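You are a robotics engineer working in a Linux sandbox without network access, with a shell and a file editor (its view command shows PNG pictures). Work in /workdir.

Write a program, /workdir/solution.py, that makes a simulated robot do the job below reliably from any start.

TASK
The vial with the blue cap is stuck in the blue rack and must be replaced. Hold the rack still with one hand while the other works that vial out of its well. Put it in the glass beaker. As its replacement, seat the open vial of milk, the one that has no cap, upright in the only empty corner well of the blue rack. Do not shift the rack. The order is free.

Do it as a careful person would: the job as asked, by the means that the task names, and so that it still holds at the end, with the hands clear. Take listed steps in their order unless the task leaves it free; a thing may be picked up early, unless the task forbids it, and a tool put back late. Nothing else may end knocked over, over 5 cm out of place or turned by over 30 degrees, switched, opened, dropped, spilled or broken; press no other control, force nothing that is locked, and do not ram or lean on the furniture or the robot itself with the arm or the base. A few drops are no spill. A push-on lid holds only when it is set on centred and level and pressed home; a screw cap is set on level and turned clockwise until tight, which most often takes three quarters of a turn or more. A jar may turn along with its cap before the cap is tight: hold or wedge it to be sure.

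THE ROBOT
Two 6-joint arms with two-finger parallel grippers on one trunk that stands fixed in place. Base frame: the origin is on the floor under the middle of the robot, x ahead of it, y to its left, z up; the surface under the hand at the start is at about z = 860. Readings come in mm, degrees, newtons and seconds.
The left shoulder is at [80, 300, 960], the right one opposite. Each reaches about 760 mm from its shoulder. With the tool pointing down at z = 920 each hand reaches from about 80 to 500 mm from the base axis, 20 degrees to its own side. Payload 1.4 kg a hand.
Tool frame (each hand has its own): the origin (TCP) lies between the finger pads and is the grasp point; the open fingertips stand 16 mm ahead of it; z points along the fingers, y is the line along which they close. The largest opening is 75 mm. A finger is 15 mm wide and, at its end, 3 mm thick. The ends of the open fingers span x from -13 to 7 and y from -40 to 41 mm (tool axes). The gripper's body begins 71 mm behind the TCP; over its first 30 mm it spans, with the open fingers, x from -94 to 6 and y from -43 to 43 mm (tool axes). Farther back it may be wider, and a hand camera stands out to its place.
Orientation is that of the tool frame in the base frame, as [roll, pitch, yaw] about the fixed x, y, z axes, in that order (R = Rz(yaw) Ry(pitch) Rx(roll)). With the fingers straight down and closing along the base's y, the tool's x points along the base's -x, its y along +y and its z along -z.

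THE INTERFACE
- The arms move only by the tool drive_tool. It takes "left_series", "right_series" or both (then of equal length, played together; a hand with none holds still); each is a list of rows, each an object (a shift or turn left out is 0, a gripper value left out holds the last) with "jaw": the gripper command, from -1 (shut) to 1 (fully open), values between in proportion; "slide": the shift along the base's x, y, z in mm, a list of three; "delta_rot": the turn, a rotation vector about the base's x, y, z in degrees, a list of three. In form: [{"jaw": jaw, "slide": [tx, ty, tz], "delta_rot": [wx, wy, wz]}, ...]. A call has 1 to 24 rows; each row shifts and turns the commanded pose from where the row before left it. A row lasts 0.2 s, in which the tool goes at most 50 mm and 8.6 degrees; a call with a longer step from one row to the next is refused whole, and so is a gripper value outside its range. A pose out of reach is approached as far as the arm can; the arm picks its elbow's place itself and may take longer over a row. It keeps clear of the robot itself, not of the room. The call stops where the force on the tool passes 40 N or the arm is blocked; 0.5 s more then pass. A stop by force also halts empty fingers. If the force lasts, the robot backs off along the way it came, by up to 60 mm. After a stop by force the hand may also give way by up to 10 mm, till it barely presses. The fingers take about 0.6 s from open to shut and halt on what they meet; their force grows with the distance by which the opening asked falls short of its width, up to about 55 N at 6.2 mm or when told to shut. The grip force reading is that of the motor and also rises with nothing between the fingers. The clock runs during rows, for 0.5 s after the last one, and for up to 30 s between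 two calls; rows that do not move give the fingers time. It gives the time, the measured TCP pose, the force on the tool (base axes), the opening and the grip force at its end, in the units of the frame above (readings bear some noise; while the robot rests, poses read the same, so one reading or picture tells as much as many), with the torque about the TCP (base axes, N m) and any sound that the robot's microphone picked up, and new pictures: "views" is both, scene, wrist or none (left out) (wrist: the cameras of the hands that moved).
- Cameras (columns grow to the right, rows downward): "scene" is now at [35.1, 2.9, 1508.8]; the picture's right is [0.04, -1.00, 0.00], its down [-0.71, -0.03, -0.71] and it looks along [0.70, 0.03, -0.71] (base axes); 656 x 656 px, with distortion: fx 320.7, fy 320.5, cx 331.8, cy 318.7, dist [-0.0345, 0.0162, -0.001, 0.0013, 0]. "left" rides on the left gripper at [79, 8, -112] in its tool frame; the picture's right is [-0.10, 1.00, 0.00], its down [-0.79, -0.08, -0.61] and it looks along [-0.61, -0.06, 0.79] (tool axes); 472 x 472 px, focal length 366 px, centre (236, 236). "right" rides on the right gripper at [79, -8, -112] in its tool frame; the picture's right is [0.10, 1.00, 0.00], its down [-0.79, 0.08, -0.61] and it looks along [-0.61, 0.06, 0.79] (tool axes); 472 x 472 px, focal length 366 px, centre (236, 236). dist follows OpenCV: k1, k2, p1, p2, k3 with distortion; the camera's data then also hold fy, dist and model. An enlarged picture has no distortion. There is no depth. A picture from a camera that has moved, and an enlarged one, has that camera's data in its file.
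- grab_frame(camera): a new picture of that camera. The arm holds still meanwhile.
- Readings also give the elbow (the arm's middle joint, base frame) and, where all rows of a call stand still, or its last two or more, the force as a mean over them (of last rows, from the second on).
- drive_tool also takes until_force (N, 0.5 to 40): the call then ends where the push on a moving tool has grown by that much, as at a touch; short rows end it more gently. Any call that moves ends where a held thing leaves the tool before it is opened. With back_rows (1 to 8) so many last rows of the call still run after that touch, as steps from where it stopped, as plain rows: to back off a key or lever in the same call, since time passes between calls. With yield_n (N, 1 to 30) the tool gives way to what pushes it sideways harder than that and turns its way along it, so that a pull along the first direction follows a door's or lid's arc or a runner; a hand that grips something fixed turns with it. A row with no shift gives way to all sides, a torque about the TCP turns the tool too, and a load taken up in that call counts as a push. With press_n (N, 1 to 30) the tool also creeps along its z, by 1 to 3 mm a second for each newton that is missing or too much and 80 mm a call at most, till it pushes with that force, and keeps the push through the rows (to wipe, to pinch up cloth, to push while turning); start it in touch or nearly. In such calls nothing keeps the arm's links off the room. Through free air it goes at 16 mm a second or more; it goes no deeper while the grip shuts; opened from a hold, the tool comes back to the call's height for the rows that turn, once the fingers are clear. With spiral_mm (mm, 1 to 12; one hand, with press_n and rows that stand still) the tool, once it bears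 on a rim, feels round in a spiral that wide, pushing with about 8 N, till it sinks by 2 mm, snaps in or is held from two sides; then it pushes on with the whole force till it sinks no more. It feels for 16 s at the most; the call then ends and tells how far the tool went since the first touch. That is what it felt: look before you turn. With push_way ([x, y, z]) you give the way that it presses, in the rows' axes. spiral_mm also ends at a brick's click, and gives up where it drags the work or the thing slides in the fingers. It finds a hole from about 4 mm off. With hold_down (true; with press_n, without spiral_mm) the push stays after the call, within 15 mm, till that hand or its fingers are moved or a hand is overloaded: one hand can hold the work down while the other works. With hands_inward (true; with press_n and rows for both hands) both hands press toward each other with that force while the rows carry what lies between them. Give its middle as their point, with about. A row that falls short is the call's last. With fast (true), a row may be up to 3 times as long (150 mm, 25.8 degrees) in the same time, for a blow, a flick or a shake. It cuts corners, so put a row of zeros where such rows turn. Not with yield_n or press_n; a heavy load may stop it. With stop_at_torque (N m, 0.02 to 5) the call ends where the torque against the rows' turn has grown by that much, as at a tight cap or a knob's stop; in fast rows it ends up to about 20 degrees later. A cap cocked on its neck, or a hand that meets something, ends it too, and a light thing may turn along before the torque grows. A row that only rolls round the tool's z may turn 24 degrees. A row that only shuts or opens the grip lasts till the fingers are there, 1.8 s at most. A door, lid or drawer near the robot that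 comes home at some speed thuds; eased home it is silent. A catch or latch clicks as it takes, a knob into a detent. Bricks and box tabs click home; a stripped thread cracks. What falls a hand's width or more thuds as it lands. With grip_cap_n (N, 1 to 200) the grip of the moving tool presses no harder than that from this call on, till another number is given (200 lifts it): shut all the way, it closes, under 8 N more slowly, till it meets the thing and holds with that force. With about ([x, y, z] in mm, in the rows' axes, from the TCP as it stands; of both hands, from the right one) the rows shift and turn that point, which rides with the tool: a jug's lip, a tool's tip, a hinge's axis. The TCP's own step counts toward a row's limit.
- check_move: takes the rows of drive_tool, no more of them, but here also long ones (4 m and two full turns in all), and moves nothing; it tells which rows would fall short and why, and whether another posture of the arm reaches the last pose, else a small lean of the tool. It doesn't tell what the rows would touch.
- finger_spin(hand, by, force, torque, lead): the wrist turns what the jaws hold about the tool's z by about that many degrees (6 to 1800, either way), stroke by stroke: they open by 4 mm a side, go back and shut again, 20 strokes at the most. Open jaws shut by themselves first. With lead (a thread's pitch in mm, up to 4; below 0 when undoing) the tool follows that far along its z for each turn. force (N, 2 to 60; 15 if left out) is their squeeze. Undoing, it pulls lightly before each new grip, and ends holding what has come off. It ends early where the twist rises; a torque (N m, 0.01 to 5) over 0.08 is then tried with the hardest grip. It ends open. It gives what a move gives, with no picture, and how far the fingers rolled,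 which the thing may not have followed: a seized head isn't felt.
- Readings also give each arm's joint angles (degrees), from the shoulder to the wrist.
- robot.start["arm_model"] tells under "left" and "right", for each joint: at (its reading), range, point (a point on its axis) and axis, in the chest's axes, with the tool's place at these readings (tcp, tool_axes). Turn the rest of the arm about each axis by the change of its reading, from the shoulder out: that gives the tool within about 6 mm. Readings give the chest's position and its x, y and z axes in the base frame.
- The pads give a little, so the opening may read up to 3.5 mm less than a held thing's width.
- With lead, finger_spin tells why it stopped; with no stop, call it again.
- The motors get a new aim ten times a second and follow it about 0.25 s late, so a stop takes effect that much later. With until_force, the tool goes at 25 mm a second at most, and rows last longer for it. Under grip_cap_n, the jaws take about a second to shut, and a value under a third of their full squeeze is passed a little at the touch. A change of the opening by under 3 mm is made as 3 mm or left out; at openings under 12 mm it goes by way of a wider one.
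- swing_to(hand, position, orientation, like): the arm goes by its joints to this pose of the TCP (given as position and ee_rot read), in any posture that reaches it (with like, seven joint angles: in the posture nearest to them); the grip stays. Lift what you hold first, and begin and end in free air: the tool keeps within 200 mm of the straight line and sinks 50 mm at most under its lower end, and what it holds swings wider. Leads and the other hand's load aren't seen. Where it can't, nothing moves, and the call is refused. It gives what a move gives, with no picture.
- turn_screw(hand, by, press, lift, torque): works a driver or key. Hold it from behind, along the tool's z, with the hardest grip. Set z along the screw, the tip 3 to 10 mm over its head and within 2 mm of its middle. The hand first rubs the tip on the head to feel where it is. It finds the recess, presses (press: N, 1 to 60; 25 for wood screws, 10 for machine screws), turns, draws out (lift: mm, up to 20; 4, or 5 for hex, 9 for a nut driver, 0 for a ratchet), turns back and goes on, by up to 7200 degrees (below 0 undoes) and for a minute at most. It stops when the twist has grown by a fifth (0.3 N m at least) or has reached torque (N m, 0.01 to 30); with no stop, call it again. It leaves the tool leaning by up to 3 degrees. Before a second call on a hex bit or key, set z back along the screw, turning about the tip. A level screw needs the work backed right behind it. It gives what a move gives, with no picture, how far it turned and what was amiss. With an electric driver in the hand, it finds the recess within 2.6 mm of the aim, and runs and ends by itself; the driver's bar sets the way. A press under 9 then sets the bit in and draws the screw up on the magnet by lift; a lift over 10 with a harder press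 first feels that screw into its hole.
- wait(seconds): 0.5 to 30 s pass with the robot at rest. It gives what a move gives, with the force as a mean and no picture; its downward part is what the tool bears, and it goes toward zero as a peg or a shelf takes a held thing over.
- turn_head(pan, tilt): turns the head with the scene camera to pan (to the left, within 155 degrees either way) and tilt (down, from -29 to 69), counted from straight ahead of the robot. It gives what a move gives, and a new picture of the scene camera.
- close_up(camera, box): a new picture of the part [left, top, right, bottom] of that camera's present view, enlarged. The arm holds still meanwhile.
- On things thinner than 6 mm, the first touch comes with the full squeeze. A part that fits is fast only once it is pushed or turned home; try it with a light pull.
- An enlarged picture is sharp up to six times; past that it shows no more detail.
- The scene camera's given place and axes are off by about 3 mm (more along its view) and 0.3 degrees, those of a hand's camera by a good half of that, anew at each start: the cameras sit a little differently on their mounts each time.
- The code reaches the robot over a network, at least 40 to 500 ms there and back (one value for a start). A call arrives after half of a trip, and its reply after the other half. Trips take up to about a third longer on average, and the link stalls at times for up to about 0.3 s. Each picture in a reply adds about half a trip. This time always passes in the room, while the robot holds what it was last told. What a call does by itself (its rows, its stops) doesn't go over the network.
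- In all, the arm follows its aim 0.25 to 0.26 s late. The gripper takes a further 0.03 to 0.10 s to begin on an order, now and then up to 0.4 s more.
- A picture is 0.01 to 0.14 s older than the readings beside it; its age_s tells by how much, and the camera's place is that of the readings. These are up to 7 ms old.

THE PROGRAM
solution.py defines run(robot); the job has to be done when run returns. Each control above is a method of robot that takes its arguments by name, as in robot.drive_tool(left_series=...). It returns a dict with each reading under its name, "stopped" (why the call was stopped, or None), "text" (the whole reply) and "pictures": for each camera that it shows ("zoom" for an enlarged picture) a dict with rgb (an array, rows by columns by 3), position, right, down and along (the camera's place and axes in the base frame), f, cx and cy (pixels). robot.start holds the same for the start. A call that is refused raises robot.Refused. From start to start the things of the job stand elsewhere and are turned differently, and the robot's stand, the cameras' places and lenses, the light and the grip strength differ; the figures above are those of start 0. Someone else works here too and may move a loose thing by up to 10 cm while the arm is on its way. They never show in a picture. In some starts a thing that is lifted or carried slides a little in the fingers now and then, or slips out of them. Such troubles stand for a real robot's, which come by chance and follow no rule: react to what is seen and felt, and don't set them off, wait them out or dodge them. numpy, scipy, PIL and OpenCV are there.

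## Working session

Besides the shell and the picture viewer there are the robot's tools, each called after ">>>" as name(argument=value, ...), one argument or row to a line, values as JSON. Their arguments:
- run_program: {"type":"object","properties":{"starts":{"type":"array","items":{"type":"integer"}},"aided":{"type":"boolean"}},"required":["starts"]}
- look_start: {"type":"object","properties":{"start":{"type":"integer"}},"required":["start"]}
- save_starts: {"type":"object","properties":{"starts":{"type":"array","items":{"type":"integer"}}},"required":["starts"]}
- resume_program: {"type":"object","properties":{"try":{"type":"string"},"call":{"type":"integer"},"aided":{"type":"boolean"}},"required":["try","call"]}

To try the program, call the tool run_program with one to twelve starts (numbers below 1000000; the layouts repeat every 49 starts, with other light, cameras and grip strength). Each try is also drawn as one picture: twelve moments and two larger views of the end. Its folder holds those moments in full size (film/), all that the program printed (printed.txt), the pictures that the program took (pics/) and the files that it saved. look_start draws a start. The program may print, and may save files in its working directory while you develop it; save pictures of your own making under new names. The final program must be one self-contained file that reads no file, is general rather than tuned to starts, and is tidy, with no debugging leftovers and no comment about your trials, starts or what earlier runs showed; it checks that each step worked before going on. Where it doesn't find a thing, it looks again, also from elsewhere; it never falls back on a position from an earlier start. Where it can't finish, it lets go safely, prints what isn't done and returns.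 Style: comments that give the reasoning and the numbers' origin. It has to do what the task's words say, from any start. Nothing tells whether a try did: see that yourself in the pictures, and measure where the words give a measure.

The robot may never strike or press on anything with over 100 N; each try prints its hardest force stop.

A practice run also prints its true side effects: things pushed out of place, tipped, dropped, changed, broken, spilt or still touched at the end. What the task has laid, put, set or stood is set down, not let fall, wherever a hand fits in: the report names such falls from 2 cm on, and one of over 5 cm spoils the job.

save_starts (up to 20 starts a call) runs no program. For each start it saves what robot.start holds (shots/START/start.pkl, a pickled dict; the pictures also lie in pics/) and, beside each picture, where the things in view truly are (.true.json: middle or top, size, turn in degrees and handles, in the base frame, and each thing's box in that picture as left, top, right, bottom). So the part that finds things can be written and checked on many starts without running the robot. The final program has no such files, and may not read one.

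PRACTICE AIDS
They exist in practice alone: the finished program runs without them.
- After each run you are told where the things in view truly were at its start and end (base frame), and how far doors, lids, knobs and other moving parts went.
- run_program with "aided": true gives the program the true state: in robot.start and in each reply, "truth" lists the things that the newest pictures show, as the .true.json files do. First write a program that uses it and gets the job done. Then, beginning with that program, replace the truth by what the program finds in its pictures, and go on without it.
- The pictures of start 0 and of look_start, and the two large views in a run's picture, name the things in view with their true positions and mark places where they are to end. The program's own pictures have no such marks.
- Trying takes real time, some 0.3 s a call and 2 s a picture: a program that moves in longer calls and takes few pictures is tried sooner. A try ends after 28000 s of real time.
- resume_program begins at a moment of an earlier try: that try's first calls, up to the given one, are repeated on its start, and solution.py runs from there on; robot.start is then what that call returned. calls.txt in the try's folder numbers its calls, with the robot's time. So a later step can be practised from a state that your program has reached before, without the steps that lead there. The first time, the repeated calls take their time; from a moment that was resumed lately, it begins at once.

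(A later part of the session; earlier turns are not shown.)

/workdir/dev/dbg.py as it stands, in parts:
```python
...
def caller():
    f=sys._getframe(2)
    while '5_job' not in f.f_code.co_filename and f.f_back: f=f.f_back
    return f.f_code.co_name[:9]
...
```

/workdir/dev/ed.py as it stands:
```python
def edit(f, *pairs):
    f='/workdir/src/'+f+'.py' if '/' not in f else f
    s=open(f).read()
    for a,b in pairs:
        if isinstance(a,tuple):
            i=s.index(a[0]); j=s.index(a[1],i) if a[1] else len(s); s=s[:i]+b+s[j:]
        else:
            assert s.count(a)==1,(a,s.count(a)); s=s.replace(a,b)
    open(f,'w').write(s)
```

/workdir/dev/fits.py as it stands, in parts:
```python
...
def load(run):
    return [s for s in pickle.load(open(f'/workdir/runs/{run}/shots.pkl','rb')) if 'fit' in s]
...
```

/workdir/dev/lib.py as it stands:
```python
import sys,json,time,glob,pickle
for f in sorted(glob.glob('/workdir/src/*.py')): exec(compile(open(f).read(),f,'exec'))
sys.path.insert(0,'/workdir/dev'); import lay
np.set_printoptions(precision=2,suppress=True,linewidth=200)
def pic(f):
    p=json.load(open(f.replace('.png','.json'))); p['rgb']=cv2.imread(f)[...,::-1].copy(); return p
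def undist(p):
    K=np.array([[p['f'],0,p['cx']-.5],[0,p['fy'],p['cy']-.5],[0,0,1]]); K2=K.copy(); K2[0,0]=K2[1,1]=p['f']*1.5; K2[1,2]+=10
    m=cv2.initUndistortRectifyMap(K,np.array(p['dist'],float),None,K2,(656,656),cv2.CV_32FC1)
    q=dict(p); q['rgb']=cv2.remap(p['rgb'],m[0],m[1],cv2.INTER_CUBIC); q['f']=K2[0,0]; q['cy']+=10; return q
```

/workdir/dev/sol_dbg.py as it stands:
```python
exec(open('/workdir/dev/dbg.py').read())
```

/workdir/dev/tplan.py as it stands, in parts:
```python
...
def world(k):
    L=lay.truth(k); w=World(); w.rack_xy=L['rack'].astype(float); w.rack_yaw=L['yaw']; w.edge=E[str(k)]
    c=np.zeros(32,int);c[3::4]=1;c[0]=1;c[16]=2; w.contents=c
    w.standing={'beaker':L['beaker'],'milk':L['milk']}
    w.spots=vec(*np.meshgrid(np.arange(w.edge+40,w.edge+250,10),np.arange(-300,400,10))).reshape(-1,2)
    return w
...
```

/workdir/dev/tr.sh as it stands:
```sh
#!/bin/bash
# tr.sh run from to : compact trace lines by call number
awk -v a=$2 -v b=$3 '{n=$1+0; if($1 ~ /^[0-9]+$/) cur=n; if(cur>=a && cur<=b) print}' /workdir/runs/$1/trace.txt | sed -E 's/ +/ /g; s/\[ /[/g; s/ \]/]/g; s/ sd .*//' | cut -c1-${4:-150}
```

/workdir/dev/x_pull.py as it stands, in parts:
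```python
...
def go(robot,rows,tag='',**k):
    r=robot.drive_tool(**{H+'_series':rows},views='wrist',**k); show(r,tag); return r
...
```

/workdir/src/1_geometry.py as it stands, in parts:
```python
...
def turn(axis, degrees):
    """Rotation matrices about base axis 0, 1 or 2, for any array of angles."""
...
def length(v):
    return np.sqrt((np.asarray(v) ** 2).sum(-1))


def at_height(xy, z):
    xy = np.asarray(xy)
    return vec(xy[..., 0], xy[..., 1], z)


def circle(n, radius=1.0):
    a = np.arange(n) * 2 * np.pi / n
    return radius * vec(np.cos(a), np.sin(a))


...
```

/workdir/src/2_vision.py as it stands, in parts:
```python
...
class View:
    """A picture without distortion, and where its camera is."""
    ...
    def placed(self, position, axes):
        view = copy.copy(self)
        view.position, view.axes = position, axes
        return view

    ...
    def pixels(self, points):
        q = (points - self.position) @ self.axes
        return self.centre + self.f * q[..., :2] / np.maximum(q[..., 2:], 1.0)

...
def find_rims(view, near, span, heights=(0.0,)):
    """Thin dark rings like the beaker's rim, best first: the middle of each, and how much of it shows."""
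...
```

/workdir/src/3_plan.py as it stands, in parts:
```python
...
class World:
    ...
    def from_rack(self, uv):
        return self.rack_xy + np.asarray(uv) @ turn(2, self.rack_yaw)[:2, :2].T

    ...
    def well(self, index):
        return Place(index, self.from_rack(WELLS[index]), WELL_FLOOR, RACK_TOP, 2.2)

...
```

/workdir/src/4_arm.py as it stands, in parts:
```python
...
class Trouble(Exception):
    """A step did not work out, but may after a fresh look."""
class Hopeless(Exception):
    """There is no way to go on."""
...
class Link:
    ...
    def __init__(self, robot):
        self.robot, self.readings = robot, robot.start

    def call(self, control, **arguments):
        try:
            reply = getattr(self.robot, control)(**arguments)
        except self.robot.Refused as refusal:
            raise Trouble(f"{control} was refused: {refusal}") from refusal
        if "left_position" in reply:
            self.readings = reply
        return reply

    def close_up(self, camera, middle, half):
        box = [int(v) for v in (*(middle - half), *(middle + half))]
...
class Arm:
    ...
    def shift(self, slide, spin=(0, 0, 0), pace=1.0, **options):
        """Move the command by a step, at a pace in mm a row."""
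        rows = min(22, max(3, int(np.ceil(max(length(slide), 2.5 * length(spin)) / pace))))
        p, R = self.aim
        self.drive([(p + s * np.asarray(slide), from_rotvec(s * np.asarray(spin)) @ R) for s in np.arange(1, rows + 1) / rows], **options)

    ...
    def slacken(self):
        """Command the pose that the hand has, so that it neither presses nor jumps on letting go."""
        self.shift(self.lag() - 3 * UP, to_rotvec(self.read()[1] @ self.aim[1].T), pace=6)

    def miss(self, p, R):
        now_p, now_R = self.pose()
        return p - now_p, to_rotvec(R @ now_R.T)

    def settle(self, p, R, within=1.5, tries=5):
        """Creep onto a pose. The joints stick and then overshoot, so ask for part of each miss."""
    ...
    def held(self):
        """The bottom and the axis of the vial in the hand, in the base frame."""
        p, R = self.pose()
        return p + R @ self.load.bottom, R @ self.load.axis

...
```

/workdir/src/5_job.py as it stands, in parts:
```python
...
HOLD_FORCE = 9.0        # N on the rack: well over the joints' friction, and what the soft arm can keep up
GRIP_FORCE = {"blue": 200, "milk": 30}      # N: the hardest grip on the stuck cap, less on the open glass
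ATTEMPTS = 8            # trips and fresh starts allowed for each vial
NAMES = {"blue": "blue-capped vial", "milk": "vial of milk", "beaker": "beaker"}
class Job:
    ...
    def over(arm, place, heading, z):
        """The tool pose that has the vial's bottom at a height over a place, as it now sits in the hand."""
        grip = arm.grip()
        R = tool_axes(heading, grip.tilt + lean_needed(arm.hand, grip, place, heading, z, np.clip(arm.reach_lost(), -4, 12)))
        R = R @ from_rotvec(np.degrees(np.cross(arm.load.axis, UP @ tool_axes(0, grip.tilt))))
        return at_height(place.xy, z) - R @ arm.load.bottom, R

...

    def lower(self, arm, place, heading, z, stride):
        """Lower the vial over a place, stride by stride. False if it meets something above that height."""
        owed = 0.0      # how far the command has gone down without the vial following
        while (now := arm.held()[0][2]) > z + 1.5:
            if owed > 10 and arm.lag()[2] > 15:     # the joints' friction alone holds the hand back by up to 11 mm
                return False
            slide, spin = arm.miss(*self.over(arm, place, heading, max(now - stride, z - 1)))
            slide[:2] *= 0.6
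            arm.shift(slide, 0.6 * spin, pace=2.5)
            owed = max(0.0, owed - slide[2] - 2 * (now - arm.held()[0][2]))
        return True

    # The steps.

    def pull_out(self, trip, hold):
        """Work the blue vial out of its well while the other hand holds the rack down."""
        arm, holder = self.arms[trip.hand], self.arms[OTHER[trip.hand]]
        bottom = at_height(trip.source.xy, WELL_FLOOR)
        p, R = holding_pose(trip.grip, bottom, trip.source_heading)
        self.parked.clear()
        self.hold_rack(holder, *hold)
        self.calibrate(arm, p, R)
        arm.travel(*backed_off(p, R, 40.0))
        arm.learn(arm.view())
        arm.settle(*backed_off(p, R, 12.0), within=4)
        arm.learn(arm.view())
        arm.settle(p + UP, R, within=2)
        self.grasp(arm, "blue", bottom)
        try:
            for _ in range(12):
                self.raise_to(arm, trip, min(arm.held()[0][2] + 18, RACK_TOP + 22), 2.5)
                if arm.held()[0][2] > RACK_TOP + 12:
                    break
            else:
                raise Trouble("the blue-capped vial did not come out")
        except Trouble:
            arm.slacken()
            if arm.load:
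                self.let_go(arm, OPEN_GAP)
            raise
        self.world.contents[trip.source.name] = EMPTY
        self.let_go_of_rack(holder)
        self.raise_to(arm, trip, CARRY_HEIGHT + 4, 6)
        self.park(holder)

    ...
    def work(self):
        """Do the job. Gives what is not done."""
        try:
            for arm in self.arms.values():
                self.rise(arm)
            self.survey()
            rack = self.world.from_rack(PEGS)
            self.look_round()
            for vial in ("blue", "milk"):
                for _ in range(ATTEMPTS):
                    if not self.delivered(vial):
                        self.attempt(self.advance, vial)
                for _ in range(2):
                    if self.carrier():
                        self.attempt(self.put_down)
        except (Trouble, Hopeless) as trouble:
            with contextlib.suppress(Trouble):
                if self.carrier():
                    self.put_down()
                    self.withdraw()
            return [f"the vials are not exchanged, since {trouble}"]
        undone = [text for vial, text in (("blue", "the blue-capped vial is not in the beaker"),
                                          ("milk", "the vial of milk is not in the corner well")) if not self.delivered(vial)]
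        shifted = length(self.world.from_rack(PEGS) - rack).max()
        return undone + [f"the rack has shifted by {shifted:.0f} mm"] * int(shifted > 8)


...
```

>>> resume_program(
  try="025_start107",
  call=31,
  aided=true,
)

```text
start 107: the program ran to its end; ended at 114 s after 22 calls; force stops 0; side effects: rack tray5 is still touched; spare vial/cap is still touched; picture: runs/033_start107/film.png
truly, at the start (base frame, mm): sample rack middle [498.0, 207.0, 903.0], turned -73.0 degrees; lab beaker middle [457.0, -96.0, 907.0], turned 162.0 degrees; spare vial middle [505.0, -285.0, 898.0], turned 151.0 degrees; vial cap middle [386.0, 341.0, 958.0], turned 17.0 degrees; sample vial middle [386.0, 341.0, 923.0], turned 17.0 degrees; mixer switch middle [648.0, -140.0, 896.0], turned to 0.0 degrees (shut 0.0, open 60.0); vial cap middle [518.0, 381.0, 958.0], turned 17.0 degrees; right bench drawer middle [502.0, -63.0, 718.0], slid to 0.0 (shut 0.0, open 360.0); sample vial middle [518.0, 381.0, 923.0], turned 17.0 degrees; vial cap middle [531.0, 337.0, 958.0], turned 17.0 degrees; sample vial middle [531.0, 337.0, 923.0], turned 17.0 degrees; vortex mixer plug middle [728.0, -368.0, 935.0], turned 180.0 degrees; vortex mixer cord middle [743.0, -277.0, 870.0]; vial cap middle [544.0, 293.0, 958.0], turned 17.0 degrees; vial cap middle [439.0, 165.0, 958.0], turned 17.0 degrees; sample vial middle [544.0, 293.0, 923.0], turned 17.0 degrees
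truly, at the end (base frame, mm): sample rack middle [498.0, 207.0, 903.0], turned -73.0 degrees; spare vial middle [438.0, 165.0, 935.0], turned 16.0 degrees; lab beaker middle [457.0, -96.0, 907.0], turned 162.0 degrees; vial cap middle [439.0, 165.0, 970.0], turned 16.0 degrees; vial cap middle [610.0, 73.0, 958.0], turned 17.0 degrees; vial cap middle [597.0, 117.0, 958.0], turned 17.0 degrees; sample vial middle [610.0, 73.0, 923.0], turned 17.0 degrees; sample vial middle [597.0, 117.0, 923.0], turned 17.0 degrees; vial cap middle [584.0, 161.0, 958.0], turned 17.0 degrees; sample vial middle [584.0, 161.0, 923.0], turned 17.0 degrees; vial cap middle [571.0, 205.0, 958.0], turned 17.0 degrees; sample vial middle [571.0, 205.0, 923.0], turned 17.0 degrees; vial cap middle [557.0, 249.0, 958.0], turned 17.0 degrees; sample vial middle [557.0, 249.0, 923.0], turned 17.0 degrees; vial cap middle [544.0, 293.0, 958.0], turned 17.0 degrees; sample vial middle [544.0, 293.0, 923.0], turned 17.0 degrees
truly, parts that move: mixer switch turns from 0 (shut) to 60 (open) degrees: 0 at the start, 0 to 0 on the way, 0 at the end; right bench drawer slides from 0 (shut) to 360 (open) mm: 0 at the start, 0 to 0 on the way, 0 at the end
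 0.2  0.6] 14 [439, 166, 923] t0 [439, 166, 958] t0 [498, 207, 903] t0 
up [439.  167.3 978.9] 46.4 F [-1.2  0.4 -2.9] 14 [438, 166, 935] t1 [439, 166, 970] t1 [498, 207, 903] t0 
[-1, 0.4] 4 [438.9 167.6 980.2] 46.6 F [ 2.5 -1.9  0. ] 14 [438, 166, 936] t1 [439, 166, 971] t1 [498, 207, 903] t0 
[-1, 0.4] 8 [436.3 168.7 983.2] 47.1 F [ 4.4 -0.9 -0.1] 14 [436, 166, 939] t1 [436, 167, 974] t1 [498, 207, 903] t0 
[-1, 0.4] 12 [434.6 169.5 985.2] 47.6 F [ 3.9 -1.   1.2] 14 [436, 166, 941] t3 [435, 167, 976] t3 [498, 207, 903] t0 
[-1, 0.4] 16 [431.1 170.5 986.8] 48.1 F [ 4.2 -2.6  0.2] 14 [436, 166, 943] t8 [432, 169, 978] t8 [498, 207, 903] t0 
back [435.1 168.9 980.9] 46.2 F [-4.4  2.  -2. ] 14 [438, 165, 937] t6 [435, 167, 972] t6 [498, 207, 903] t0 
[0.4, 1] 4 [436.2 170.7 980.8] 46.2 F [-5.4  0.8 -2.1] 14 [439, 166, 937] t6 [436, 168, 972] t6 [498, 207, 903] t0 
[0.4, 1] 8 [437.4 172.  979.5] 46.0 F [-3.5  0.  -1.4] 14 [439, 166, 936] t6 [437, 168, 970] t6 [498, 207, 903] t0 
[0.4, 1] 12 [437.6 173.2 979.3] 46.0 F [-1.9 -1.2 -2. ] 14 [439, 166, 936] t6 [437, 169, 970] t6 [498, 207, 903] t0 
[0.4, 1] 16 [438.5 173.8 979.4] 46.1 F [-4.2 -0.7 -2. ] 14 [439, 166, 936] t6 [437, 169, 971] t6 [498, 207, 903] t0 
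back [436.6 168.5 979.9] 46.0 F [-2.   1.1 -1.8] 14 [439, 165, 936] t5 [437, 167, 971] t5 [498, 207, 903] t0 
[-0.4, -1] 4 [436.3 167.3 979.9] 45.9 F [-0.6  1.5 -0.9] 14 [439, 165, 936] t5 [436, 166, 971] t5 [498, 207, 903] t0 
[-0.4, -1] 8 [435.7 165.5 979.9] 45.9 F [-1.7  2.1 -2.7] 14 [439, 164, 936] t5 [436, 165, 971] t5 [498, 207, 903] t0 
[-0.4, -1] 12 [435.3 164.5 980.3] 45.9 F [-1.2  3.5 -1.1] 14 [438, 164, 936] t5 [436, 165, 971] t5 [498, 207, 903] t0 
[-0.4, -1] 16 [434.3 162.8 980.7] 45.9 F [-0.3  2.3 -1.3] 14 [438, 163, 936] t5 [435, 163, 971] t5 [498, 207, 903] t0 
back [436.6 168.3 979.9] 45.9 F [-2.2  0.4 -1.4] 14 [438, 165, 936] t4 [436, 166, 971] t4 [498, 207, 903] t0 
[1, -0.4] 4 [438.8 168.  978.2] 45.6 F [-3.6  0.9 -1.1] 14 [440, 165, 934] t3 [438, 166, 969] t3 [498, 207, 903] t0 
[1, -0.4] 8 [441.1 166.4 978.4] 45.2 F [-4.7  2.2 -1.7] 14 [441, 164, 934] t1 [440, 164, 969] t1 [498, 207, 903] t0 
[1, -0.4] 12 [442.5 166.  977.3] 44.9 F [-5.8  2.4 -1.4] 13 [440, 164, 933] t2 [442, 164, 968] t2 [498, 207, 903] t0 
[1, -0.4] 16 [444.8 165.  977.5] 44.6 F [-6.   2.1 -0.5] 14 [440, 164, 934] t7 [443, 163, 968] t6 [498, 207, 903] t0 
back [439.5 167.3 979.5] 45.7 F [ 2.9 -1.6  0.6] 14 [438, 165, 935] t3 [439, 165, 970] t3 [498, 207, 903] t0
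```

```bash
cd /workdir; cat >> dev/x_pull.py <<'EOF'
def show(r,tag=''):
    T=r.get('truth') or []; p=np.array(r[H+'_position'])
    o=[]
    for nm in('spare vial','vial cap'):
        ts=[x for x in T if x['name']==nm and 'centre' in x]
        if ts:
            t=min(ts,key=lambda x:np.linalg.norm(np.subtract(x['centre'],p))); o.append('%s t%s'%(t['centre'],t.get('tilt')))
    print(tag,p,r[H+'_ee_rot'][1],'F',np.array(r[H+'_ft_force']),' '.join(o).replace('.0',''),r.get('heard') or '',r['stopped'] or '')
def run(robot):
    go(robot,[{'slide':[0,0,2]}]*2,'up')
    go(robot,[{'slide':[.3,-.2,0]}]*3,'side')
    go(robot,[{'slide':[0,0,-2.5]}]*4,'down')
    for i in range(8): go(robot,[{'slide':[0,0,-1.5]}]*4,'%d'%i)
    for i in range(5): go(robot,[{'slide':[0,0,4]}]*4,'up%d'%i)
EOF
python - <<'EOF'
import re,glob,numpy as np
for f in sorted(glob.glob('/workdir/runs/02[1-5]_*/trace.txt')):
    o=[];prev=''
    for l in open(f):
        m=re.match(r' *(\d+) +fit (\w+) \[.*?\] moved \[(.*?)\] lean \[(.*?)\]',l)
        if m and 'pick_up' not in prev:
            v=np.array(m[3].split(),float); le=np.array(m[4].split(),float)
            if abs(v[2])>3.5 or abs(le).max()>5: o.append('%s:%s %s %s'%(m[1],m[2],v,le))
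        if not m: prev=l
    if o: print(f.split('/')[-2],o)
EOF
```

```text
021_start15 ['44:blue [ 4.9 -0.7 -1.3] [-6.3  0.5]', '127:milk [ 0.6  0.8 -1.4] [22.3  0.5]']
021_start16 ['47:blue [ 2.8  0.2 -1.3] [-7.2 -0.5]', '124:milk [3.  4.  3.6] [0.  0.2]', '138:milk [-2.1  1.6  1.4] [31.8  0.7]']
021_start17 ['47:blue [0.4 1.1 0.4] [-6.5 -0.2]']
021_start25 ['43:blue [ 1.5 -1.2  0. ] [-6.4 -0.3]', '45:blue [-0.1 -0.2  0.6] [-5.1  0.3]', '180:milk [-1.8 -0.5  0.9] [24.9  0.8]']
021_start36 ['48:blue [6.  4.8 0.1] [-9.7 -4.5]', '189:milk [1.  0.8 0.9] [19.5  0.1]']
023_start55 ['143:milk [-0.4 -1.3 -0. ] [11.3  0.8]']
023_start61 ['80:blue [10.9  0.2 -6.3] [0.7 0. ]', '127:milk [-11.    1.9   5.4] [-0.2 -0.2]', '134:milk [-9.7  2.4  4.7] [-0.7  0. ]', '141:milk [-8.8  2.6  4.4] [-0.2 -0.1]', '218:milk [-8.   1.8  3.6] [-0.2 -0.2]']
024_start61 ['79:blue [12.3  0.1 -6.2] [0.7 0. ]', '128:milk [0.4 5.1 4.4] [0. 0.]', '140:milk [ 0.4 -0.1  1. ] [-8.5  0.7]', '144:milk [-0.1 -0.1  0.2] [8.2 1.2]']
024_start62 ['43:blue [ 8.9 -0.6  1.5] [-8.8  0.1]', '94:milk [-1.1 -0.3  0.8] [12.  1.]', '99:milk [ 1.5 -0.1 -0.4] [-12.8   0.6]', '106:milk [-1.4 -0.2 -0.1] [-10.1  -0. ]']
024_start63 ['99:milk [-1.6 -0.1 -0.1] [19.5 -0.5]']
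024_start72 ['89:blue [-1.1 -1.4 -0.1] [-5.5  0.6]', '105:blue [-0.7 -0.5 -0. ] [-6.6  0.9]', '123:blue [0.9 0.7 0.3] [-10.5  -0.2]', '142:blue [2.1 0.8 0.2] [-7.8 -0. ]', '186:milk [-0.1  0.8  0.3] [14.  -0.6]']
024_start75 ['75:blue [ 4.6 -0.4 -4.1] [ 0.4 -0.1]', '118:milk [ 4.  -1.7 -4.1] [-0.2 -0. ]', '176:milk [ 0.4  0.3 -0.3] [ 8.7 -0.5]']
024_start76 ['96:milk [-0.2  0.2 -2.2] [-5.6 -0.8]', '100:milk [1.2 0.3 2.2] [18.7 -0.9]']
024_start92 ['44:blue [ 0.5  1.5 -1. ] [-9.1  1.2]', '46:blue [ 0.1 -0.5 -0. ] [-12.2   0.1]', '49:blue [-0.3  0.3 -0.1] [-6.8 -0.2]', '86:blue [2.1 0.3 0.2] [-5.3  0.1]', '146:milk [ 5.3  2.  -5.6] [-11.2  -0.6]', '150:milk [-0.8  0.1 -3.1] [19.9  0.1]']
024_start93 ['74:blue [ 2.3 -0.1 -4.3] [0.7 0.3]', '131:milk [ 7.6 -3.2  5.6] [0.2 0.3]', '148:milk [ 3.4  0.1 -0.5] [14.4  0.2]']
025_start102 ['122:milk [-2.4 -4.  -3.6] [0. 0.]']
025_start105 ['84:milk [ 3.1  1.9 -5.4] [-0.5  0.3]']
025_start107 ['78:blue [ -6.5   0.8 -18.9] [0. 0.]', '80:blue [-23.2 -12.8 -12.5] [ 0.4 -0.2]', '82:blue [-21.2   1.6 -18.8] [0.4 0. ]', '91:blue [-20.8  12.7 -27. ] [ 0.2 -0.1]', '93:blue [-23.   14.  -21.5] [ 0.7 -0. ]', '95:blue [-14.1   4.3 -31.5] [0.9 0.3]', '103:blue [ 35.8 -16.   33.9] [-0.6 -0.5]', '105:blue [20.2 -7.1 24.5] [0.7 0.7]', '107:blue [ 16.5 -21.4  18.2] [-0.3 -0.4]', '115:blue [-25.8   5.1 -19.8] [1.  0.3]', '117:blue [  1.   -1.9 -31.5] [0.2 0.1]', '119:blue [-22.2   5.7 -12.9] [0. 0.]', '127:blue [ 17.2 -29.8  30.3] [-0.   0.1]', '129:blue [-8.9 10.  15.4] [-0.1  0.3]', '131:blue [-3.4  9.1 -4. ] [0.1 0.4]', '139:blue [ -9.2  11.9 -33. ] [-0.2  0. ]', '141:blue [-22.7  13.7 -21.5] [ 0.7 -0. ]', '143:blue [-14.8   4.7 -31.2] [1.  0.2]', '151:blue [-20.8  -8.3 -22.4] [0.4 0. ]', '153:blue [-29.7  -7.3 -22.1] [0.7 0. ]', '155:blue [-10.7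  -8.3 -20.4] [-0.2 -0.3]', '162:milk [ 5.3 -5.6 -6.8] [-0.2  0.3]']
025_start116 ['165:milk [ 3.2 -3.   4.5] [0.2 0.3]', '178:milk [-0.2  0.2  0.3] [10.5 -0.3]']
025_start117 ['77:blue [ 1.7 -1.8 -8.2] [0.4 0.3]', '125:milk [-0.9  3.2 -3.7] [ 0.5 -0. ]', '136:milk [ 3.  -0.1  0.6] [-7.1 -0.2]', '140:milk [-0.6 -0.4  0.4] [11.6 -0.2]']
025_start118 ['44:blue [-0.2 -0.5  0.3] [-5.8 -2.1]', '77:milk [ 3.5 -3.5 -6.3] [-0.2 -0. ]']
025_start120 ['135:milk [ 0.2 -0.7  0.5] [17.6  0.6]']
```

>>> resume_program(
  try="031_start107",
  call=52,
  aided=true,
)

```text
start 107: the program ran to its end; ended at 133 s after 16 calls; force stops 0; side effects: rack tray5 is still touched; spare vial/cap is still touched; picture: runs/034_start107/film.png
truly, at the start (base frame, mm): sample rack middle [498.0, 207.0, 903.0], turned -73.0 degrees; lab beaker middle [457.0, -96.0, 907.0], turned 162.0 degrees; spare vial middle [505.0, -285.0, 898.0], turned 151.0 degrees; vial cap middle [386.0, 341.0, 958.0], turned 17.0 degrees; sample vial middle [386.0, 341.0, 923.0], turned 17.0 degrees; mixer switch middle [648.0, -140.0, 896.0], turned to 0.0 degrees (shut 0.0, open 60.0); vial cap middle [518.0, 381.0, 958.0], turned 17.0 degrees; right bench drawer middle [502.0, -63.0, 718.0], slid to 0.0 (shut 0.0, open 360.0); sample vial middle [518.0, 381.0, 923.0], turned 17.0 degrees; vial cap middle [531.0, 337.0, 958.0], turned 17.0 degrees; sample vial middle [531.0, 337.0, 923.0], turned 17.0 degrees; vortex mixer plug middle [728.0, -368.0, 935.0], turned 180.0 degrees; vortex mixer cord middle [743.0, -277.0, 870.0]; vial cap middle [544.0, 293.0, 958.0], turned 17.0 degrees; vial cap middle [439.0, 165.0, 958.0], turned 17.0 degrees; sample vial middle [544.0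, 293.0, 923.0], turned 17.0 degrees
truly, at the end (base frame, mm): sample rack middle [492.0, 209.0, 903.0], turned -74.0 degrees; spare vial middle [434.0, 167.0, 964.0], turned 16.0 degrees; lab beaker middle [457.0, -96.0, 907.0], turned 162.0 degrees; vial cap middle [434.0, 167.0, 999.0], turned 16.0 degrees; vial cap middle [602.0, 73.0, 958.0], turned 16.0 degrees; vial cap middle [590.0, 117.0, 958.0], turned 16.0 degrees; sample vial middle [602.0, 73.0, 923.0], turned 16.0 degrees; sample vial middle [590.0, 117.0, 923.0], turned 16.0 degrees; vial cap middle [578.0, 161.0, 958.0], turned 16.0 degrees; sample vial middle [578.0, 161.0, 923.0], turned 16.0 degrees; vial cap middle [565.0, 206.0, 958.0], turned 16.0 degrees; sample vial middle [565.0, 206.0, 923.0], turned 16.0 degrees; vial cap middle [553.0, 250.0, 958.0], turned 16.0 degrees; sample vial middle [553.0, 250.0, 923.0], turned 16.0 degrees; vial cap middle [541.0, 294.0, 958.0], turned 16.0 degrees; vial cap middle [382.0, 346.0, 958.0], turned 15.0 degrees
truly, parts that move: mixer switch turns from 0 (shut) to 60 (open) degrees: 0 at the start, 0 to 0 on the way, 0 at the end; right bench drawer slides from 0 (shut) to 360 (open) mm: 0 at the start, 0 to 0 on the way, 0 at the end
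up [433.5 168.  987. ] 46.1 F [-0.2  0.8 -1.2] [440, 165, 923] t0 [434, 167, 976] t1  
side [434.1 168.  988. ] 46.2 F [ 0.1  0.8 -2.5] [440, 165, 923] t0 [435, 167, 978] t1  
down [435.  167.4 984.3] 46.7 F [ 1.1 -0.4  2.6] [440, 165, 923] t0 [436, 166, 974] t1  
0 [435.1 167.3 981. ] 46.9 F [ 1.1 -0.1  1.4] [440, 165, 923] t0 [436, 166, 971] t1  
1 [436.6 167.  977.9] 47.4 F [ 1.2 -0.4  2.6] [440, 165, 923] t0 [437, 165, 968] t1  
2 [439.2 165.9 974.9] 48.2 F [ 0.5 -0.5  2.6] [440, 164, 923] t0 [440, 164, 965] t1  
3 [438.  165.9 968.8] 48.1 F [0.1 0.1 3.4] [439, 164, 923] t0 [439, 165, 959] t1  
4 [439.8 165.2 968.5] 49.0 F [-0.2  0.5  7.2] [440, 164, 923] t0 [441, 164, 959] t2  
5 [439.9 166.2 966.4] 49.2 F [-2.1 -0.2 10.3] [441, 164, 923] t0 [440, 164, 958] t1 snap 
6 [439.7 165.7 966.1] 49.8 F [-5.3  2.1 11.5] [441, 164, 923] t0 [440, 164, 958] t1  
7 [441.5 164.9 965.9] 50.8 F [-7.   2.7 12.3] [443, 163, 923] t0 [443, 163, 958] t1  
up0 [441.8 165.4 966.9] 50.3 F [-5.6  0.8  2.3] [443, 163, 923] t0 [443, 163, 958] t0  
up1 [438.9 166.4 970.9] 48.5 F [-2.2  0.6 -2.5] [439, 165, 927] t2 [440, 165, 961] t2  
up2 [439.2 165.7 980.5] 47.7 F [ 0.   0.9 -4.6] [439, 165, 936] t2 [440, 165, 970] t2  
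up3 [431.3 169.9 981.6] 44.7 F [-0.3  0.5 -9.4] [431, 169, 936] t1 [432, 169, 971] t1  
up4 [ 433.7  168.5 1009.2] 45.9 F [-2.  -0.1 -2.4] [434, 167, 964] t0 [434, 167, 999] t0
```

```bash
cd /workdir/dev; cat > e1.py <<'EOF'
from ed import edit
edit('4_arm',("""        self.robot, self.readings = robot, robot.start
""","""        self.robot, self.readings = robot, robot.start
        self.cap_off = False        # by ear: a push-on cap pops as it comes off and snaps as it goes home
"""),("""            self.readings = reply
""","""            self.readings = reply
        heard = str(reply.get("heard"))
        self.cap_off = "pop" in heard or self.cap_off and "snap" not in heard
"""))
edit('5_job',("""GRIP_FORCE = {"blue": 200, "milk": 30}      # N: the hardest grip on the stuck cap, less on the open glass
""","""# N. Only the blue vial's cap stands out of the rack far enough to be gripped, and it is a push-on cap:
# held lightly, it swivels between the pads when the glass meets something, and is not prised off.
GRIP_FORCE = {"blue": 12, "milk": 30}
"""),
(("""        try:
            for _ in range(12):
                self.raise_to""","""        except Trouble:
            arm.slacken()"""),"""        try:
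            self.work_loose(arm, trip.source, trip.source_heading)
"""),
("""    # The steps.

""","""    def work_loose(self, arm, well, heading):
        \"\"\"Draw the vial up its well in short strides, steering it off the wall, on which its foot catches.\"\"\"
        for _ in range(30):
            if self.link.cap_off:
                self.press_cap_on(arm, well, heading)
            now = arm.held()[0][2]
            if now > RACK_TOP + 12:
                return
            if arm.lag()[2] < -45:      # a pull of 10 N: more would lift the rack against the other hand
                break
            self.steer(arm, well, heading, now + (4 if now < WELL_FLOOR + 20 else 12))
        raise Trouble("the blue-capped vial did not come out")

    def press_cap_on(self, arm, well, heading):
        \"\"\"Put the cap back on its vial. A push slides the soft hand forward, so start short of the well.\"\"\"
        for aside in (0, 1.5, -1.5, 0):
            short = well._replace(xy=well.xy + turn(2, heading)[:2, :2] @ [-4, aside])
            arm.settle(*self.over(arm, short, heading, WELL_FLOOR + 16), within=1.2, tries=8)
            for _ in range(9):
                arm.shift(-6 * UP, pace=1.5)
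                if not self.link.cap_off:
                    return arm.slacken()
            arm.shift(54 * UP, pace=4)
        raise Hopeless("the blue cap came off and did not go back on")

    # The steps.

"""),
("""    def lower(self, arm, place, heading, z, stride):
""","""    def steer(self, arm, place, heading, z):
        \"\"\"One stride to a height, taking out part of what the vial is off a place. Gives the rise commanded.\"\"\"
        slide, spin = arm.miss(*self.over(arm, place, heading, z))
        arm.shift(slide * [0.6, 0.6, 1], 0.6 * spin, pace=2.5)
        return slide[2]

    def lower(self, arm, place, heading, z, stride):
"""),
("""            slide, spin = arm.miss(*self.over(arm, place, heading, max(now - stride, z - 1)))
            slide[:2] *= 0.6
            arm.shift(slide, 0.6 * spin, pace=2.5)
            owed = max(0.0, owed - slide[2] - 2 * (now - arm.held()[0][2]))
""","""            rise = self.steer(arm, place, heading, max(now - stride, z - 1))
            owed = max(0.0, owed - rise - 2 * (now - arm.held()[0][2]))
"""),
("""        shifted = length(self.world.from_rack(PEGS) - rack).max()
""","""        undone += ["the blue cap has come off"] * self.link.cap_off
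        shifted = length(self.world.from_rack(PEGS) - rack).max()
"""))
edit('/workdir/dev/dbg.py',("""    while '5_job' not in f.f_code.co_filename and f.f_back: f=f.f_back""","""    while ('5_job' not in f.f_code.co_filename or f.f_code.co_name=='steer') and f.f_back: f=f.f_back"""))
EOF
python e1.py; cd ..; grep -n "def pull_out" -A32 src/5_job.py | tail -18; dev/tr.sh 025_start109 44 80 140
```

```text
310-            self.work_loose(arm, trip.source, trip.source_heading)
311-        except Trouble:
312-            arm.slacken()
313-            if arm.load:
314-                self.let_go(arm, OPEN_GAP)
315-            raise
316-        self.world.contents[trip.source.name] = EMPTY
317-        self.let_go_of_rack(holder)
318-        self.raise_to(arm, trip, CARRY_HEIGHT + 4, 6)
319-        self.park(holder)
320-
321-    def pick_up(self, trip, vial):
322-        """Take a vial that stands on the bench, looking at it from ever nearer."""
323-        arm, bottom = self.arms[trip.hand], at_height(trip.source.xy, BENCH)
324-        self.parked.discard(arm.hand)
325-        views = self.face(arm, *holding_pose(trip.grip, bottom, trip.source_heading), trip.source, 24, BENCH + 5, BENCH + CAPPED_H)
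326-        for doubt, back, within in ((16, 28.0, 5), (8, 0.0, 2.5), (4, 0.0, 1.5)):
327-            fits = (fit_vial(view, vial, bottom, UP, doubt, 1) for view in views or [arm.corrected(arm.view())])
 44 77.4 R face [348.5 -220.2 1085.] b[321.7 -215.3 1004.6] lag [3. 3.4 -0.4] [0.3 -0.2 0.7] F [4 2 5] gap 38.6 55
 45 view face TRUE vial[338.2 -214.6 1002.] t22 beaker[525.2 -166.6] vial[443.2 -81.6 860.] t0
 rim [520. -172.6 952.6] 0.21
 46 82.1 R face [345. -224. 1084.5] b[344.3 -222.6 999.6] lag [-0.4 -0.5 -1.1] [-0.3 0.9 -0.4] F [3 0 3] gap 38.6 54
 47 view face TRUE vial[348.2 -219.6 999.] t4 beaker[525.2 -166.6] vial[443.2 -81.6 860.] t0
 rim [507.2 -180.4 965.2] 0.27
 48 86.8 R face [344.9 -223.3 1083.2] b[331.7 -220.6 999.4] lag [-0.5 0.2 -2.3] [0. 0.3 0.7] F [-4 -3 -5] gap 38.6 55
 49 view face TRUE vial[343.2 -219.6 999.] t13 beaker[525.2 -166.6] vial[443.2 -81.6 860.] t0
 rim [500.1 -172.7 965.6] 0.34
 50 90.9 R put_in_be [492.3 -176.2 1065.3] b[498.7 -172.5 980.6] lag [-3.6 -0.1 -0.4] [-0.3 0.5 -0.2] F [-6 -2 -3] gap 38.6 55
 51 fit blue [499.2 -173.4 980.5] moved [0.2 -1. -0.1] lean [0.5 0.2] 0.47 ERR [-1. -4.4 -2.5] tilt 1
 52 93.2 R put_in_be [497.1 -175.2 1064.6] b[505.2 -171.8 980.] lag [-0.9 0.2 4.9] [-0.2 -0.1 -0.2] F [0 0 2] gap 38.6 55
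 53 94.9 R put_in_be [496.3 -175.8 1056.] b[503.8 -172.6 971.3] lag [-0.6 -0.4 1.7] [-0.2 0.1 -0.1] F [3 1 3] gap 38.6 55
 54 96.3 R lower [496.2 -175.7 1044.6] b[503.4 -172.5 959.8] lag [0. -0.6 -0.8] [-0.3 0.3 -0.1] F [4 2 4] gap 38.6 56
 55 97.7 R lower [497.6 -174.2 1038.1] b[505.9 -170.6 953.5] lag [1.8 0.6 1.9] [-0.1 -0.4 -0.1] F [4 2 4] gap 38.6 54
!! 56 beaker moved [5. 2. 0.]
 56 99.0 R lower [501.1 -174.1 1037.8] b[511.7 -169.9 953.5] lag [6.3 1.4 10.7] [0.4 -2.2 -0.2] F [1 1 4] gap 38.6 55
 57 100.4 R lower [501.2 -173.5 1037.4] b[512.4 -169.1 953.1] lag [9.8 2.6 19.] [0.9 -3.9 -0.1] F [3 1 5] gap 38.6 55
Setback: the blue-capped vial did not go into the beaker.
 58 102.2 R withdraw [490.3 -177.1 1053.8] b[496.4 -174.2 969.] lag [-0.8 -1. -1.] [-0.2 -0.4 -0.2] F [-5 -2 -4] gap 38.6 54
 60 108.6 R park [348.1 -515. 1079.] b[354.3 -519.5 994.3] lag [2.6 0.2 -1.] [0.3 0.2 0.2] F [2 -1 3] gap 38.6 55
 61 head TRUE vial[364.2 -512.6 993.] t1 beaker[531.2 -164.6] vial[443.2 -81.6 860.] t0
 62 head TRUE vial[364.2 -511.6 993.] t1 beaker[531.2 -164.6] vial[443.2 -81.6 860.] t0
 find_beaker [531. -165.7] 0.97
 63 head TRUE vial[364.2 -511.6 993.] t1 beaker[531.2 -164.6] vial[443.2 -81.6 860.] t0
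 find_milk [448.1 -82.5] 1.00
 64 fit blue [355.6 -519.9 994.2] moved [1.2 0.5 -0.] lean [0.1 0.6] 0.42 ERR [-2.6 -10.6 1.2] tilt 1
64> plan_routes R t48 a9 b84 s+0/-20 f16 c35
 66 116.1 R face [341.9 -157.3 1084.3] b[331.1 -161.3 999.9] lag [-0.3 -1.7 -1.4] [-0. -0.1 -0.] F [-1 -1 -2] gap 38.6 55
 67 view face TRUE vial[338.2 -157.6 1000.] t12 beaker[531.2 -164.6] vial[443.2 -81.6 860.] t0
 rim [511.3 -168.9 965.8] 0.43
 68 120.4 R put_in_be [500.8 -170.1 1064.4] b[509.4 -169.1 979.6] lag [-4.3 -0.2 -1.4] [-0. 0.4 0.7] F [-2 -1 -1] gap 38.6 55
 69 fit blue [508.8 -170.4 979.9] moved [-0.5 -1.3 0.3] lean [0.4 0.2] 0.45 ERR [1.1 -6.6 -2.1] tilt 1
 70 122.8 R put_in_be [505.4 -170.1 1062.1] b[514. -170.6 977.7] lag [-2.9 -0.8 1.7] [-0.2 0.2 0.5] F [-2 -1 0] gap 38.6 55
 71 124.2 R put_in_be [507. -168.6 1060.7] b[516. -169. 976.3] lag [-1.6 -0.1 4.2] [-0.2 -0.1 0.4] F [0 -1 2] gap 38.6 55
 72 125.5 R put_in_be [506.7 -169.4 1056.4] b[515.2 -169.4 972.] lag [-1. -0.6 2.7] [-0. 0. 0.2] F [0 0 2] gap 38.6 55
 73 126.9 R lower [506.5 -168.7 1045.4] b[514.5 -168.8 960.8] lag [-0.5 -0.1 0.6] [-0. 0.3 0.1] F [0 0 2] gap 38.6 55
 74 128.3 R lower [507.9 -167.9 1036.1] b[516.6 -167.8 951.6] lag [1.4 0.9 0.5] [0.1 0.1 0.1] F [3 1 3] gap 38.6 54
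!! 75 beaker moved [-3. 0. 0.]
 75 129.7 R lower [505.9 -169. 1023.2] b[513.8 -169.3 938.7] lag [0.9 0.5 -3.5] [-0. 0.6 -0.1] F [3 1 1] gap 38.6 54
 76 130.8 R lower [505.4 -169.6 1018.1] b[513.5 -170.1 933.6] lag [0.5 -0.2 -4.7] [-0.3 0.6 0.] F [6 3 3] gap 38.6 55
 77 view put_in_be TRUE vial[513.2 -162.6 935.] t2 beaker[528.2 -162.6] vial[443.2 -81.6 860.] t0
 rim [520.7 -170.3 956.9] 0.47
 78 fit blue [511.7 -169.3 933.4] moved [-1.8 0.8 -0.1] lean [0.9 0.4] 0.40 ERR [-0.5 -6.4 -1.6] tilt 2
 79 134.1 R lower [510.5 -169.9 1015.5] b[518.9 -168.7 931.1] lag [-0.8 0.6 3.1] [0.1 -0.1 0.] F [1 1 1] gap 38.6 55
 80 135.7 R lower [513.7 -171.8 1007.5] b[522.5 -170.6 923.2] lag [-0.8 -0.3 5.2] [0.3 -0.7 -0.2] F [0 0 2] gap 38.6 55
```

```bash
cd /workdir; grep -n "def find_rims" -B32 -A62 src/2_vision.py; cat dev/shots.py
```

```text
131-        contents[glow.argmax()] = BLUE
132-    return contents
133-
134-
135-def milk_seated(view, world, well):
136-    """Whether milk lies deep in a well: its top shows white in the mouth, and not over the far rim."""
137-    middle = world.from_rack(WELLS[well])
138-    away = (middle - view.position[:2]) / length(middle - view.position[:2])
139-    top, rim = (at_height(middle + d * away + circle(8, 2.0), z) for d, z in ((10, WELL_FLOOR + MILK_HIGH), (WELL_R + 3, RACK_TOP)))
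140-    red = view.log_planes[0]
141-    return np.median(view.at(red, top)) - np.median(view.at(red, rim)) > 0.4 and view.at(view.blue, top).mean() < 0.3
142-
143-
144-def survey_bench(view):
145-    """The x of the bench's front edge, and points on it with 36 mm of featureless steel all round."""
146-    xs = np.arange(280, 800, 2.0)
147-    xy = grid(xs, np.arange(-420, 560, 2.0))
148-    pixels = view.pixels(at_height(xy, BENCH))
149-    across, along = np.gradient(cv2.GaussianBlur(sample(view.light, pixels), (0, 0), 1.0))
150-    seen = view.inside(pixels, 6) & (cv2.dilate(sample(view.blue, pixels), np.ones((21, 5))) == 0)
151-    # The edge is the farthest long line that runs across the view; drawers and handles lie below it.
152-    lined = cv2.dilate(((np.abs(cv2.blur(across, (15, 1))) > 0.014) & seen).astype(np.uint8), np.ones((5, 1)))
153-    share = lined.sum(1) / np.maximum(seen.sum(1), 200)
154-    rows = np.nonzero((share > 0.6) & (xs < 560))[0]
155-    if not len(rows):
156-        return None
157-    edge = xs[rows.max()] - 8
158-    smooth = (np.hypot(across, along) < 0.025) & seen & (xy[..., 0] > edge)
159-    room = 2 * cv2.distanceTransform(smooth.astype(np.uint8), cv2.DIST_L2, 5)
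160-    return edge, xy[::4, ::4][room[::4, ::4] > 36]
161-
162-
163:def find_rims(view, near, span, heights=(0.0,)):
164-    """Thin dark rings like the beaker's rim, best first: the middle of each, and how much of it shows."""
165-    scale = view.f / length(at_height(near, BEAKER_RIM) - view.position)       # pixels to the mm
166-    width = 2 * int(1.6 * scale) + 3
167-    closed = cv2.morphologyEx(view.light, cv2.MORPH_CLOSE, cv2.getStructuringElement(cv2.MORPH_ELLIPSE, (width, width)))
168-    ridge = np.clip((closed - view.light) / 0.15, 0, 1) * ~view.blue
169-
170-    def ring(middles, image=ridge):
171-        on, inner, outer = (view.at(image, middles[:, None] + at_height(circle(48, BEAKER_R + d), 0)).mean(1) for d in (0, -6, 6))
172-        return on - (inner + outer) / 2
173-
174-    soft = cv2.GaussianBlur(ridge, (0, 0), 0.2 * width)
175-    tried = grid(*(np.arange(c - span, c + span + 1, 2.5) for c in near), BEAKER_RIM + np.array(heights)).reshape(-1, 3)
176-    scores = np.concatenate([ring(part, soft) for part in np.array_split(tried, 1 + len(tried) // 8000)])
177-    for _ in range(6):
178-        start = tried[scores.argmax()]
179-        yield search(ring, start, [3, 3, 3 * (len(heights) > 1)])
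180-        scores[length(tried - start) < 10] = -np.inf
181-
182-
183-def beaker_match(view, rims):
184-    """How well beakers with their rims here show: a thin line for the rim, and streaks just inside both walls."""
185-    scale = view.f / length(rims[0] - view.position)
186-
187-    def colours(radius, height, angle, steps):
188-        """Along a curve on the glass and along its copies, so many steps of 1.3 mm farther out."""
189-        pixels = view.pixels(on_vial(view.position, rims, UP, radius, height, angle))
190-        along = np.gradient(pixels[0], axis=0)
191-        across = max(1.3 * scale, 1.4) * vec(along[:, 1], -along[:, 0]) / length(along)[:, None]
192-        across *= np.sign(((pixels[0] - view.pixels(rims[0] + height[:, None] * UP)) * across).sum(1))[:, None]
193-        lines = pixels + np.array(steps)[:, None, None, None] * across
194-        return uniform_filter1d(view.colours(lines), 5, 2) * view.inside(lines).all(0)[..., None]
195-
196-    step = np.diff(colours(BEAKER_R, np.zeros(80), np.linspace(-180, 180, 80), range(-4, 5)), axis=0)
197-    line = np.sqrt(np.maximum(-(step[1:] * step[:-1]).sum(-1), 0))      # the colour changes, and changes back
198-    line /= line + 0.07
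199-    walls = []
200-    for angle in (88, -88):
201-        jump = length(np.diff(colours(BEAKER_R - 1, np.linspace(-78, -10, 24), np.full(24, angle), range(-3, 6)), axis=0))
202-        jump /= jump + 0.05
203-        walls.append((jump[:4].mean(0) - jump[5:].mean(0)).mean(1))
204-    return (line[3] - line[[0, 1, 5, 6]].mean(0)).mean(1) + 0.6 * np.min(walls, 0) + 0.2 * np.max(walls, 0)
205-
206-
207-def find_beaker(view, world, near, span):
208-    """Where the beaker stands, and how well it shows: 0.4 to 1 if it is there, else under 0.33."""
209-    finds = [(rim[:2], search(lambda tried: beaker_match(view, tried), rim, [3, 3, 0], 2)[1] * (world.off_rack(rim) > 0))
210-             for rim, _ in find_rims(view, near, span)]
211-    return max(finds, key=lambda find: find[1])
212-
213-
214-def on_vial(eye, bottoms, axes, radius, height, angle, level=0):
215-    """Points on vials: so far from the axis, so high along it, and so far round it from the eye's side."""
216-    axes = np.broadcast_to(axes, bottoms.shape)
217-    across = np.cross(axes, eye - bottoms)
218-    across /= length(across)[:, None]
219-    out = vec(radius * np.cos(np.radians(angle)), radius * np.sin(np.radians(angle))) @ np.stack([np.cross(across, axes), across], 1)
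220-    height = height - level * out[..., 2] / np.maximum(axes[:, 2:], 0.5)      # a liquid's top stays level
221-    return bottoms[:, None] + height[..., None] * axes[:, None] + out
222-
223-
224-def edge_points(vial):
225-    """Twenty points on each of a vial's edges, as on_vial takes them."""
from lib import *
def show(run,ns,out='/workdir/dev/a.png',cols=4,size=400,crop=None):
    ims=[]
    for r,n in zip(run,ns):
        s=[s for s in pickle.load(open(f'/workdir/runs/{r}/shots.pkl','rb')) if s['n']==n][0]
        im=s['picture']['rgb'][::-1,::-1,::-1]
        if crop: im=im[crop[1]:crop[3],crop[0]:crop[2]]
        im=cv2.resize(np.ascontiguousarray(im),(size,size),interpolation=cv2.INTER_CUBIC); cv2.putText(im,f'{r} {n} {s["who"]}',(4,16),0,0.5,(0,255,255),1); ims.append(im)
    while len(ims)%cols: ims.append(ims[0]*0)
    cv2.imwrite(out,np.vstack([np.hstack(ims[k:k+cols]) for k in range(0,len(ims),cols)]))
if __name__=='__main__':
    R=[];N=[]
    for a in sys.argv[1:]:
        if '_' in a: r=a
        else: R.append(r);N.append(int(a))
    show(R,N)
```

```bash
cd /workdir/dev; cat lib.py | head -30; cat > trim.py <<'EOF'
from lib import *
import glob
def shots(pattern,whos=('face','put_in_be')):
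    for d in sorted(glob.glob('/workdir/runs/'+pattern)):
        try: S=pickle.load(open(d+'/shots.pkl','rb'))
        except Exception: continue
        for s in S:
            b=[x for x in s['truth'] if x['name']=='lab beaker']
            if s['who'] in whos and s['load'] and s['load'][0]=='blue' and b and 'fit' not in s: yield d.split('/')[-1],s,b[0]['mine']
def mk(s): return View(s['picture']).placed(s['position'],s['axes'])
if __name__=='__main__':
    ims=[]
    for r,s,b in shots('025_start109'):
        if s['n'] not in(45,47,49,67): continue
        v=mk(s); im=cv2.resize(np.ascontiguousarray(v.rgb[...,::-1]),None,fx=3,fy=3,interpolation=cv2.INTER_CUBIC)
        f,sh=next(find_rims(v,s['standing']['beaker'],30,np.arange(-10,11,2.)))
        for c,col in((at_height(b[:2],955),(0,255,0)),(f,(0,0,255))):
            for p in v.pixels(c+at_height(circle(24,35),0)): cv2.circle(im,tuple(int(x) for x in p*3+1),1,col,-1)
        c=(v.pixels(at_height(b[:2],925))*3).astype(int); print(s['n'],v.position,f,sh,b,s['standing']['beaker'])
        im=np.pad(im,((300,300),(300,300),(0,0)))[c[1]+60:c[1]+540,c[0]+120:c[0]+480]
        ims.append(im[::-1,::-1])
    cv2.imwrite('a.png',np.hstack(ims))
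EOF
python trim.py
```

```text
import sys,json,time,glob,pickle
for f in sorted(glob.glob('/workdir/src/*.py')): exec(compile(open(f).read(),f,'exec'))
sys.path.insert(0,'/workdir/dev'); import lay
np.set_printoptions(precision=2,suppress=True,linewidth=200)
def pic(f):
    p=json.load(open(f.replace('.png','.json'))); p['rgb']=cv2.imread(f)[...,::-1].copy(); return p
def undist(p):
    K=np.array([[p['f'],0,p['cx']-.5],[0,p['fy'],p['cy']-.5],[0,0,1]]); K2=K.copy(); K2[0,0]=K2[1,1]=p['f']*1.5; K2[1,2]+=10
    m=cv2.initUndistortRectifyMap(K,np.array(p['dist'],float),None,K2,(656,656),cv2.CV_32FC1)
    q=dict(p); q['rgb']=cv2.remap(p['rgb'],m[0],m[1],cv2.INTER_CUBIC); q['f']=K2[0,0]; q['cy']+=10; return q
45 [ 228.57 -212.62 1153.07] [ 520.   -172.6   952.65] 0.20711172 [ 525.24 -166.64  907.  ] [ 524.98 -167.72]
47 [ 248.25 -319.03 1110.27] [ 507.2  -180.45  965.22] 0.2727204 [ 525.24 -166.64  907.  ] [ 524.98 -167.72]
49 [ 215.67 -213.96 1130.93] [ 500.11 -172.68  965.62] 0.3433917 [ 525.24 -166.64  907.  ] [ 524.98 -167.72]
67 [ 224.05 -212.17 1130.96] [ 511.27 -168.92  965.78] 0.43307376 [ 531.24 -164.64  907.  ] [ 530.98 -165.66][ WARN:0@0.814] global loadsave.cpp:1063 imwrite_ Unsupported depth image for selected encoder is fallbacked to CV_8U.
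```

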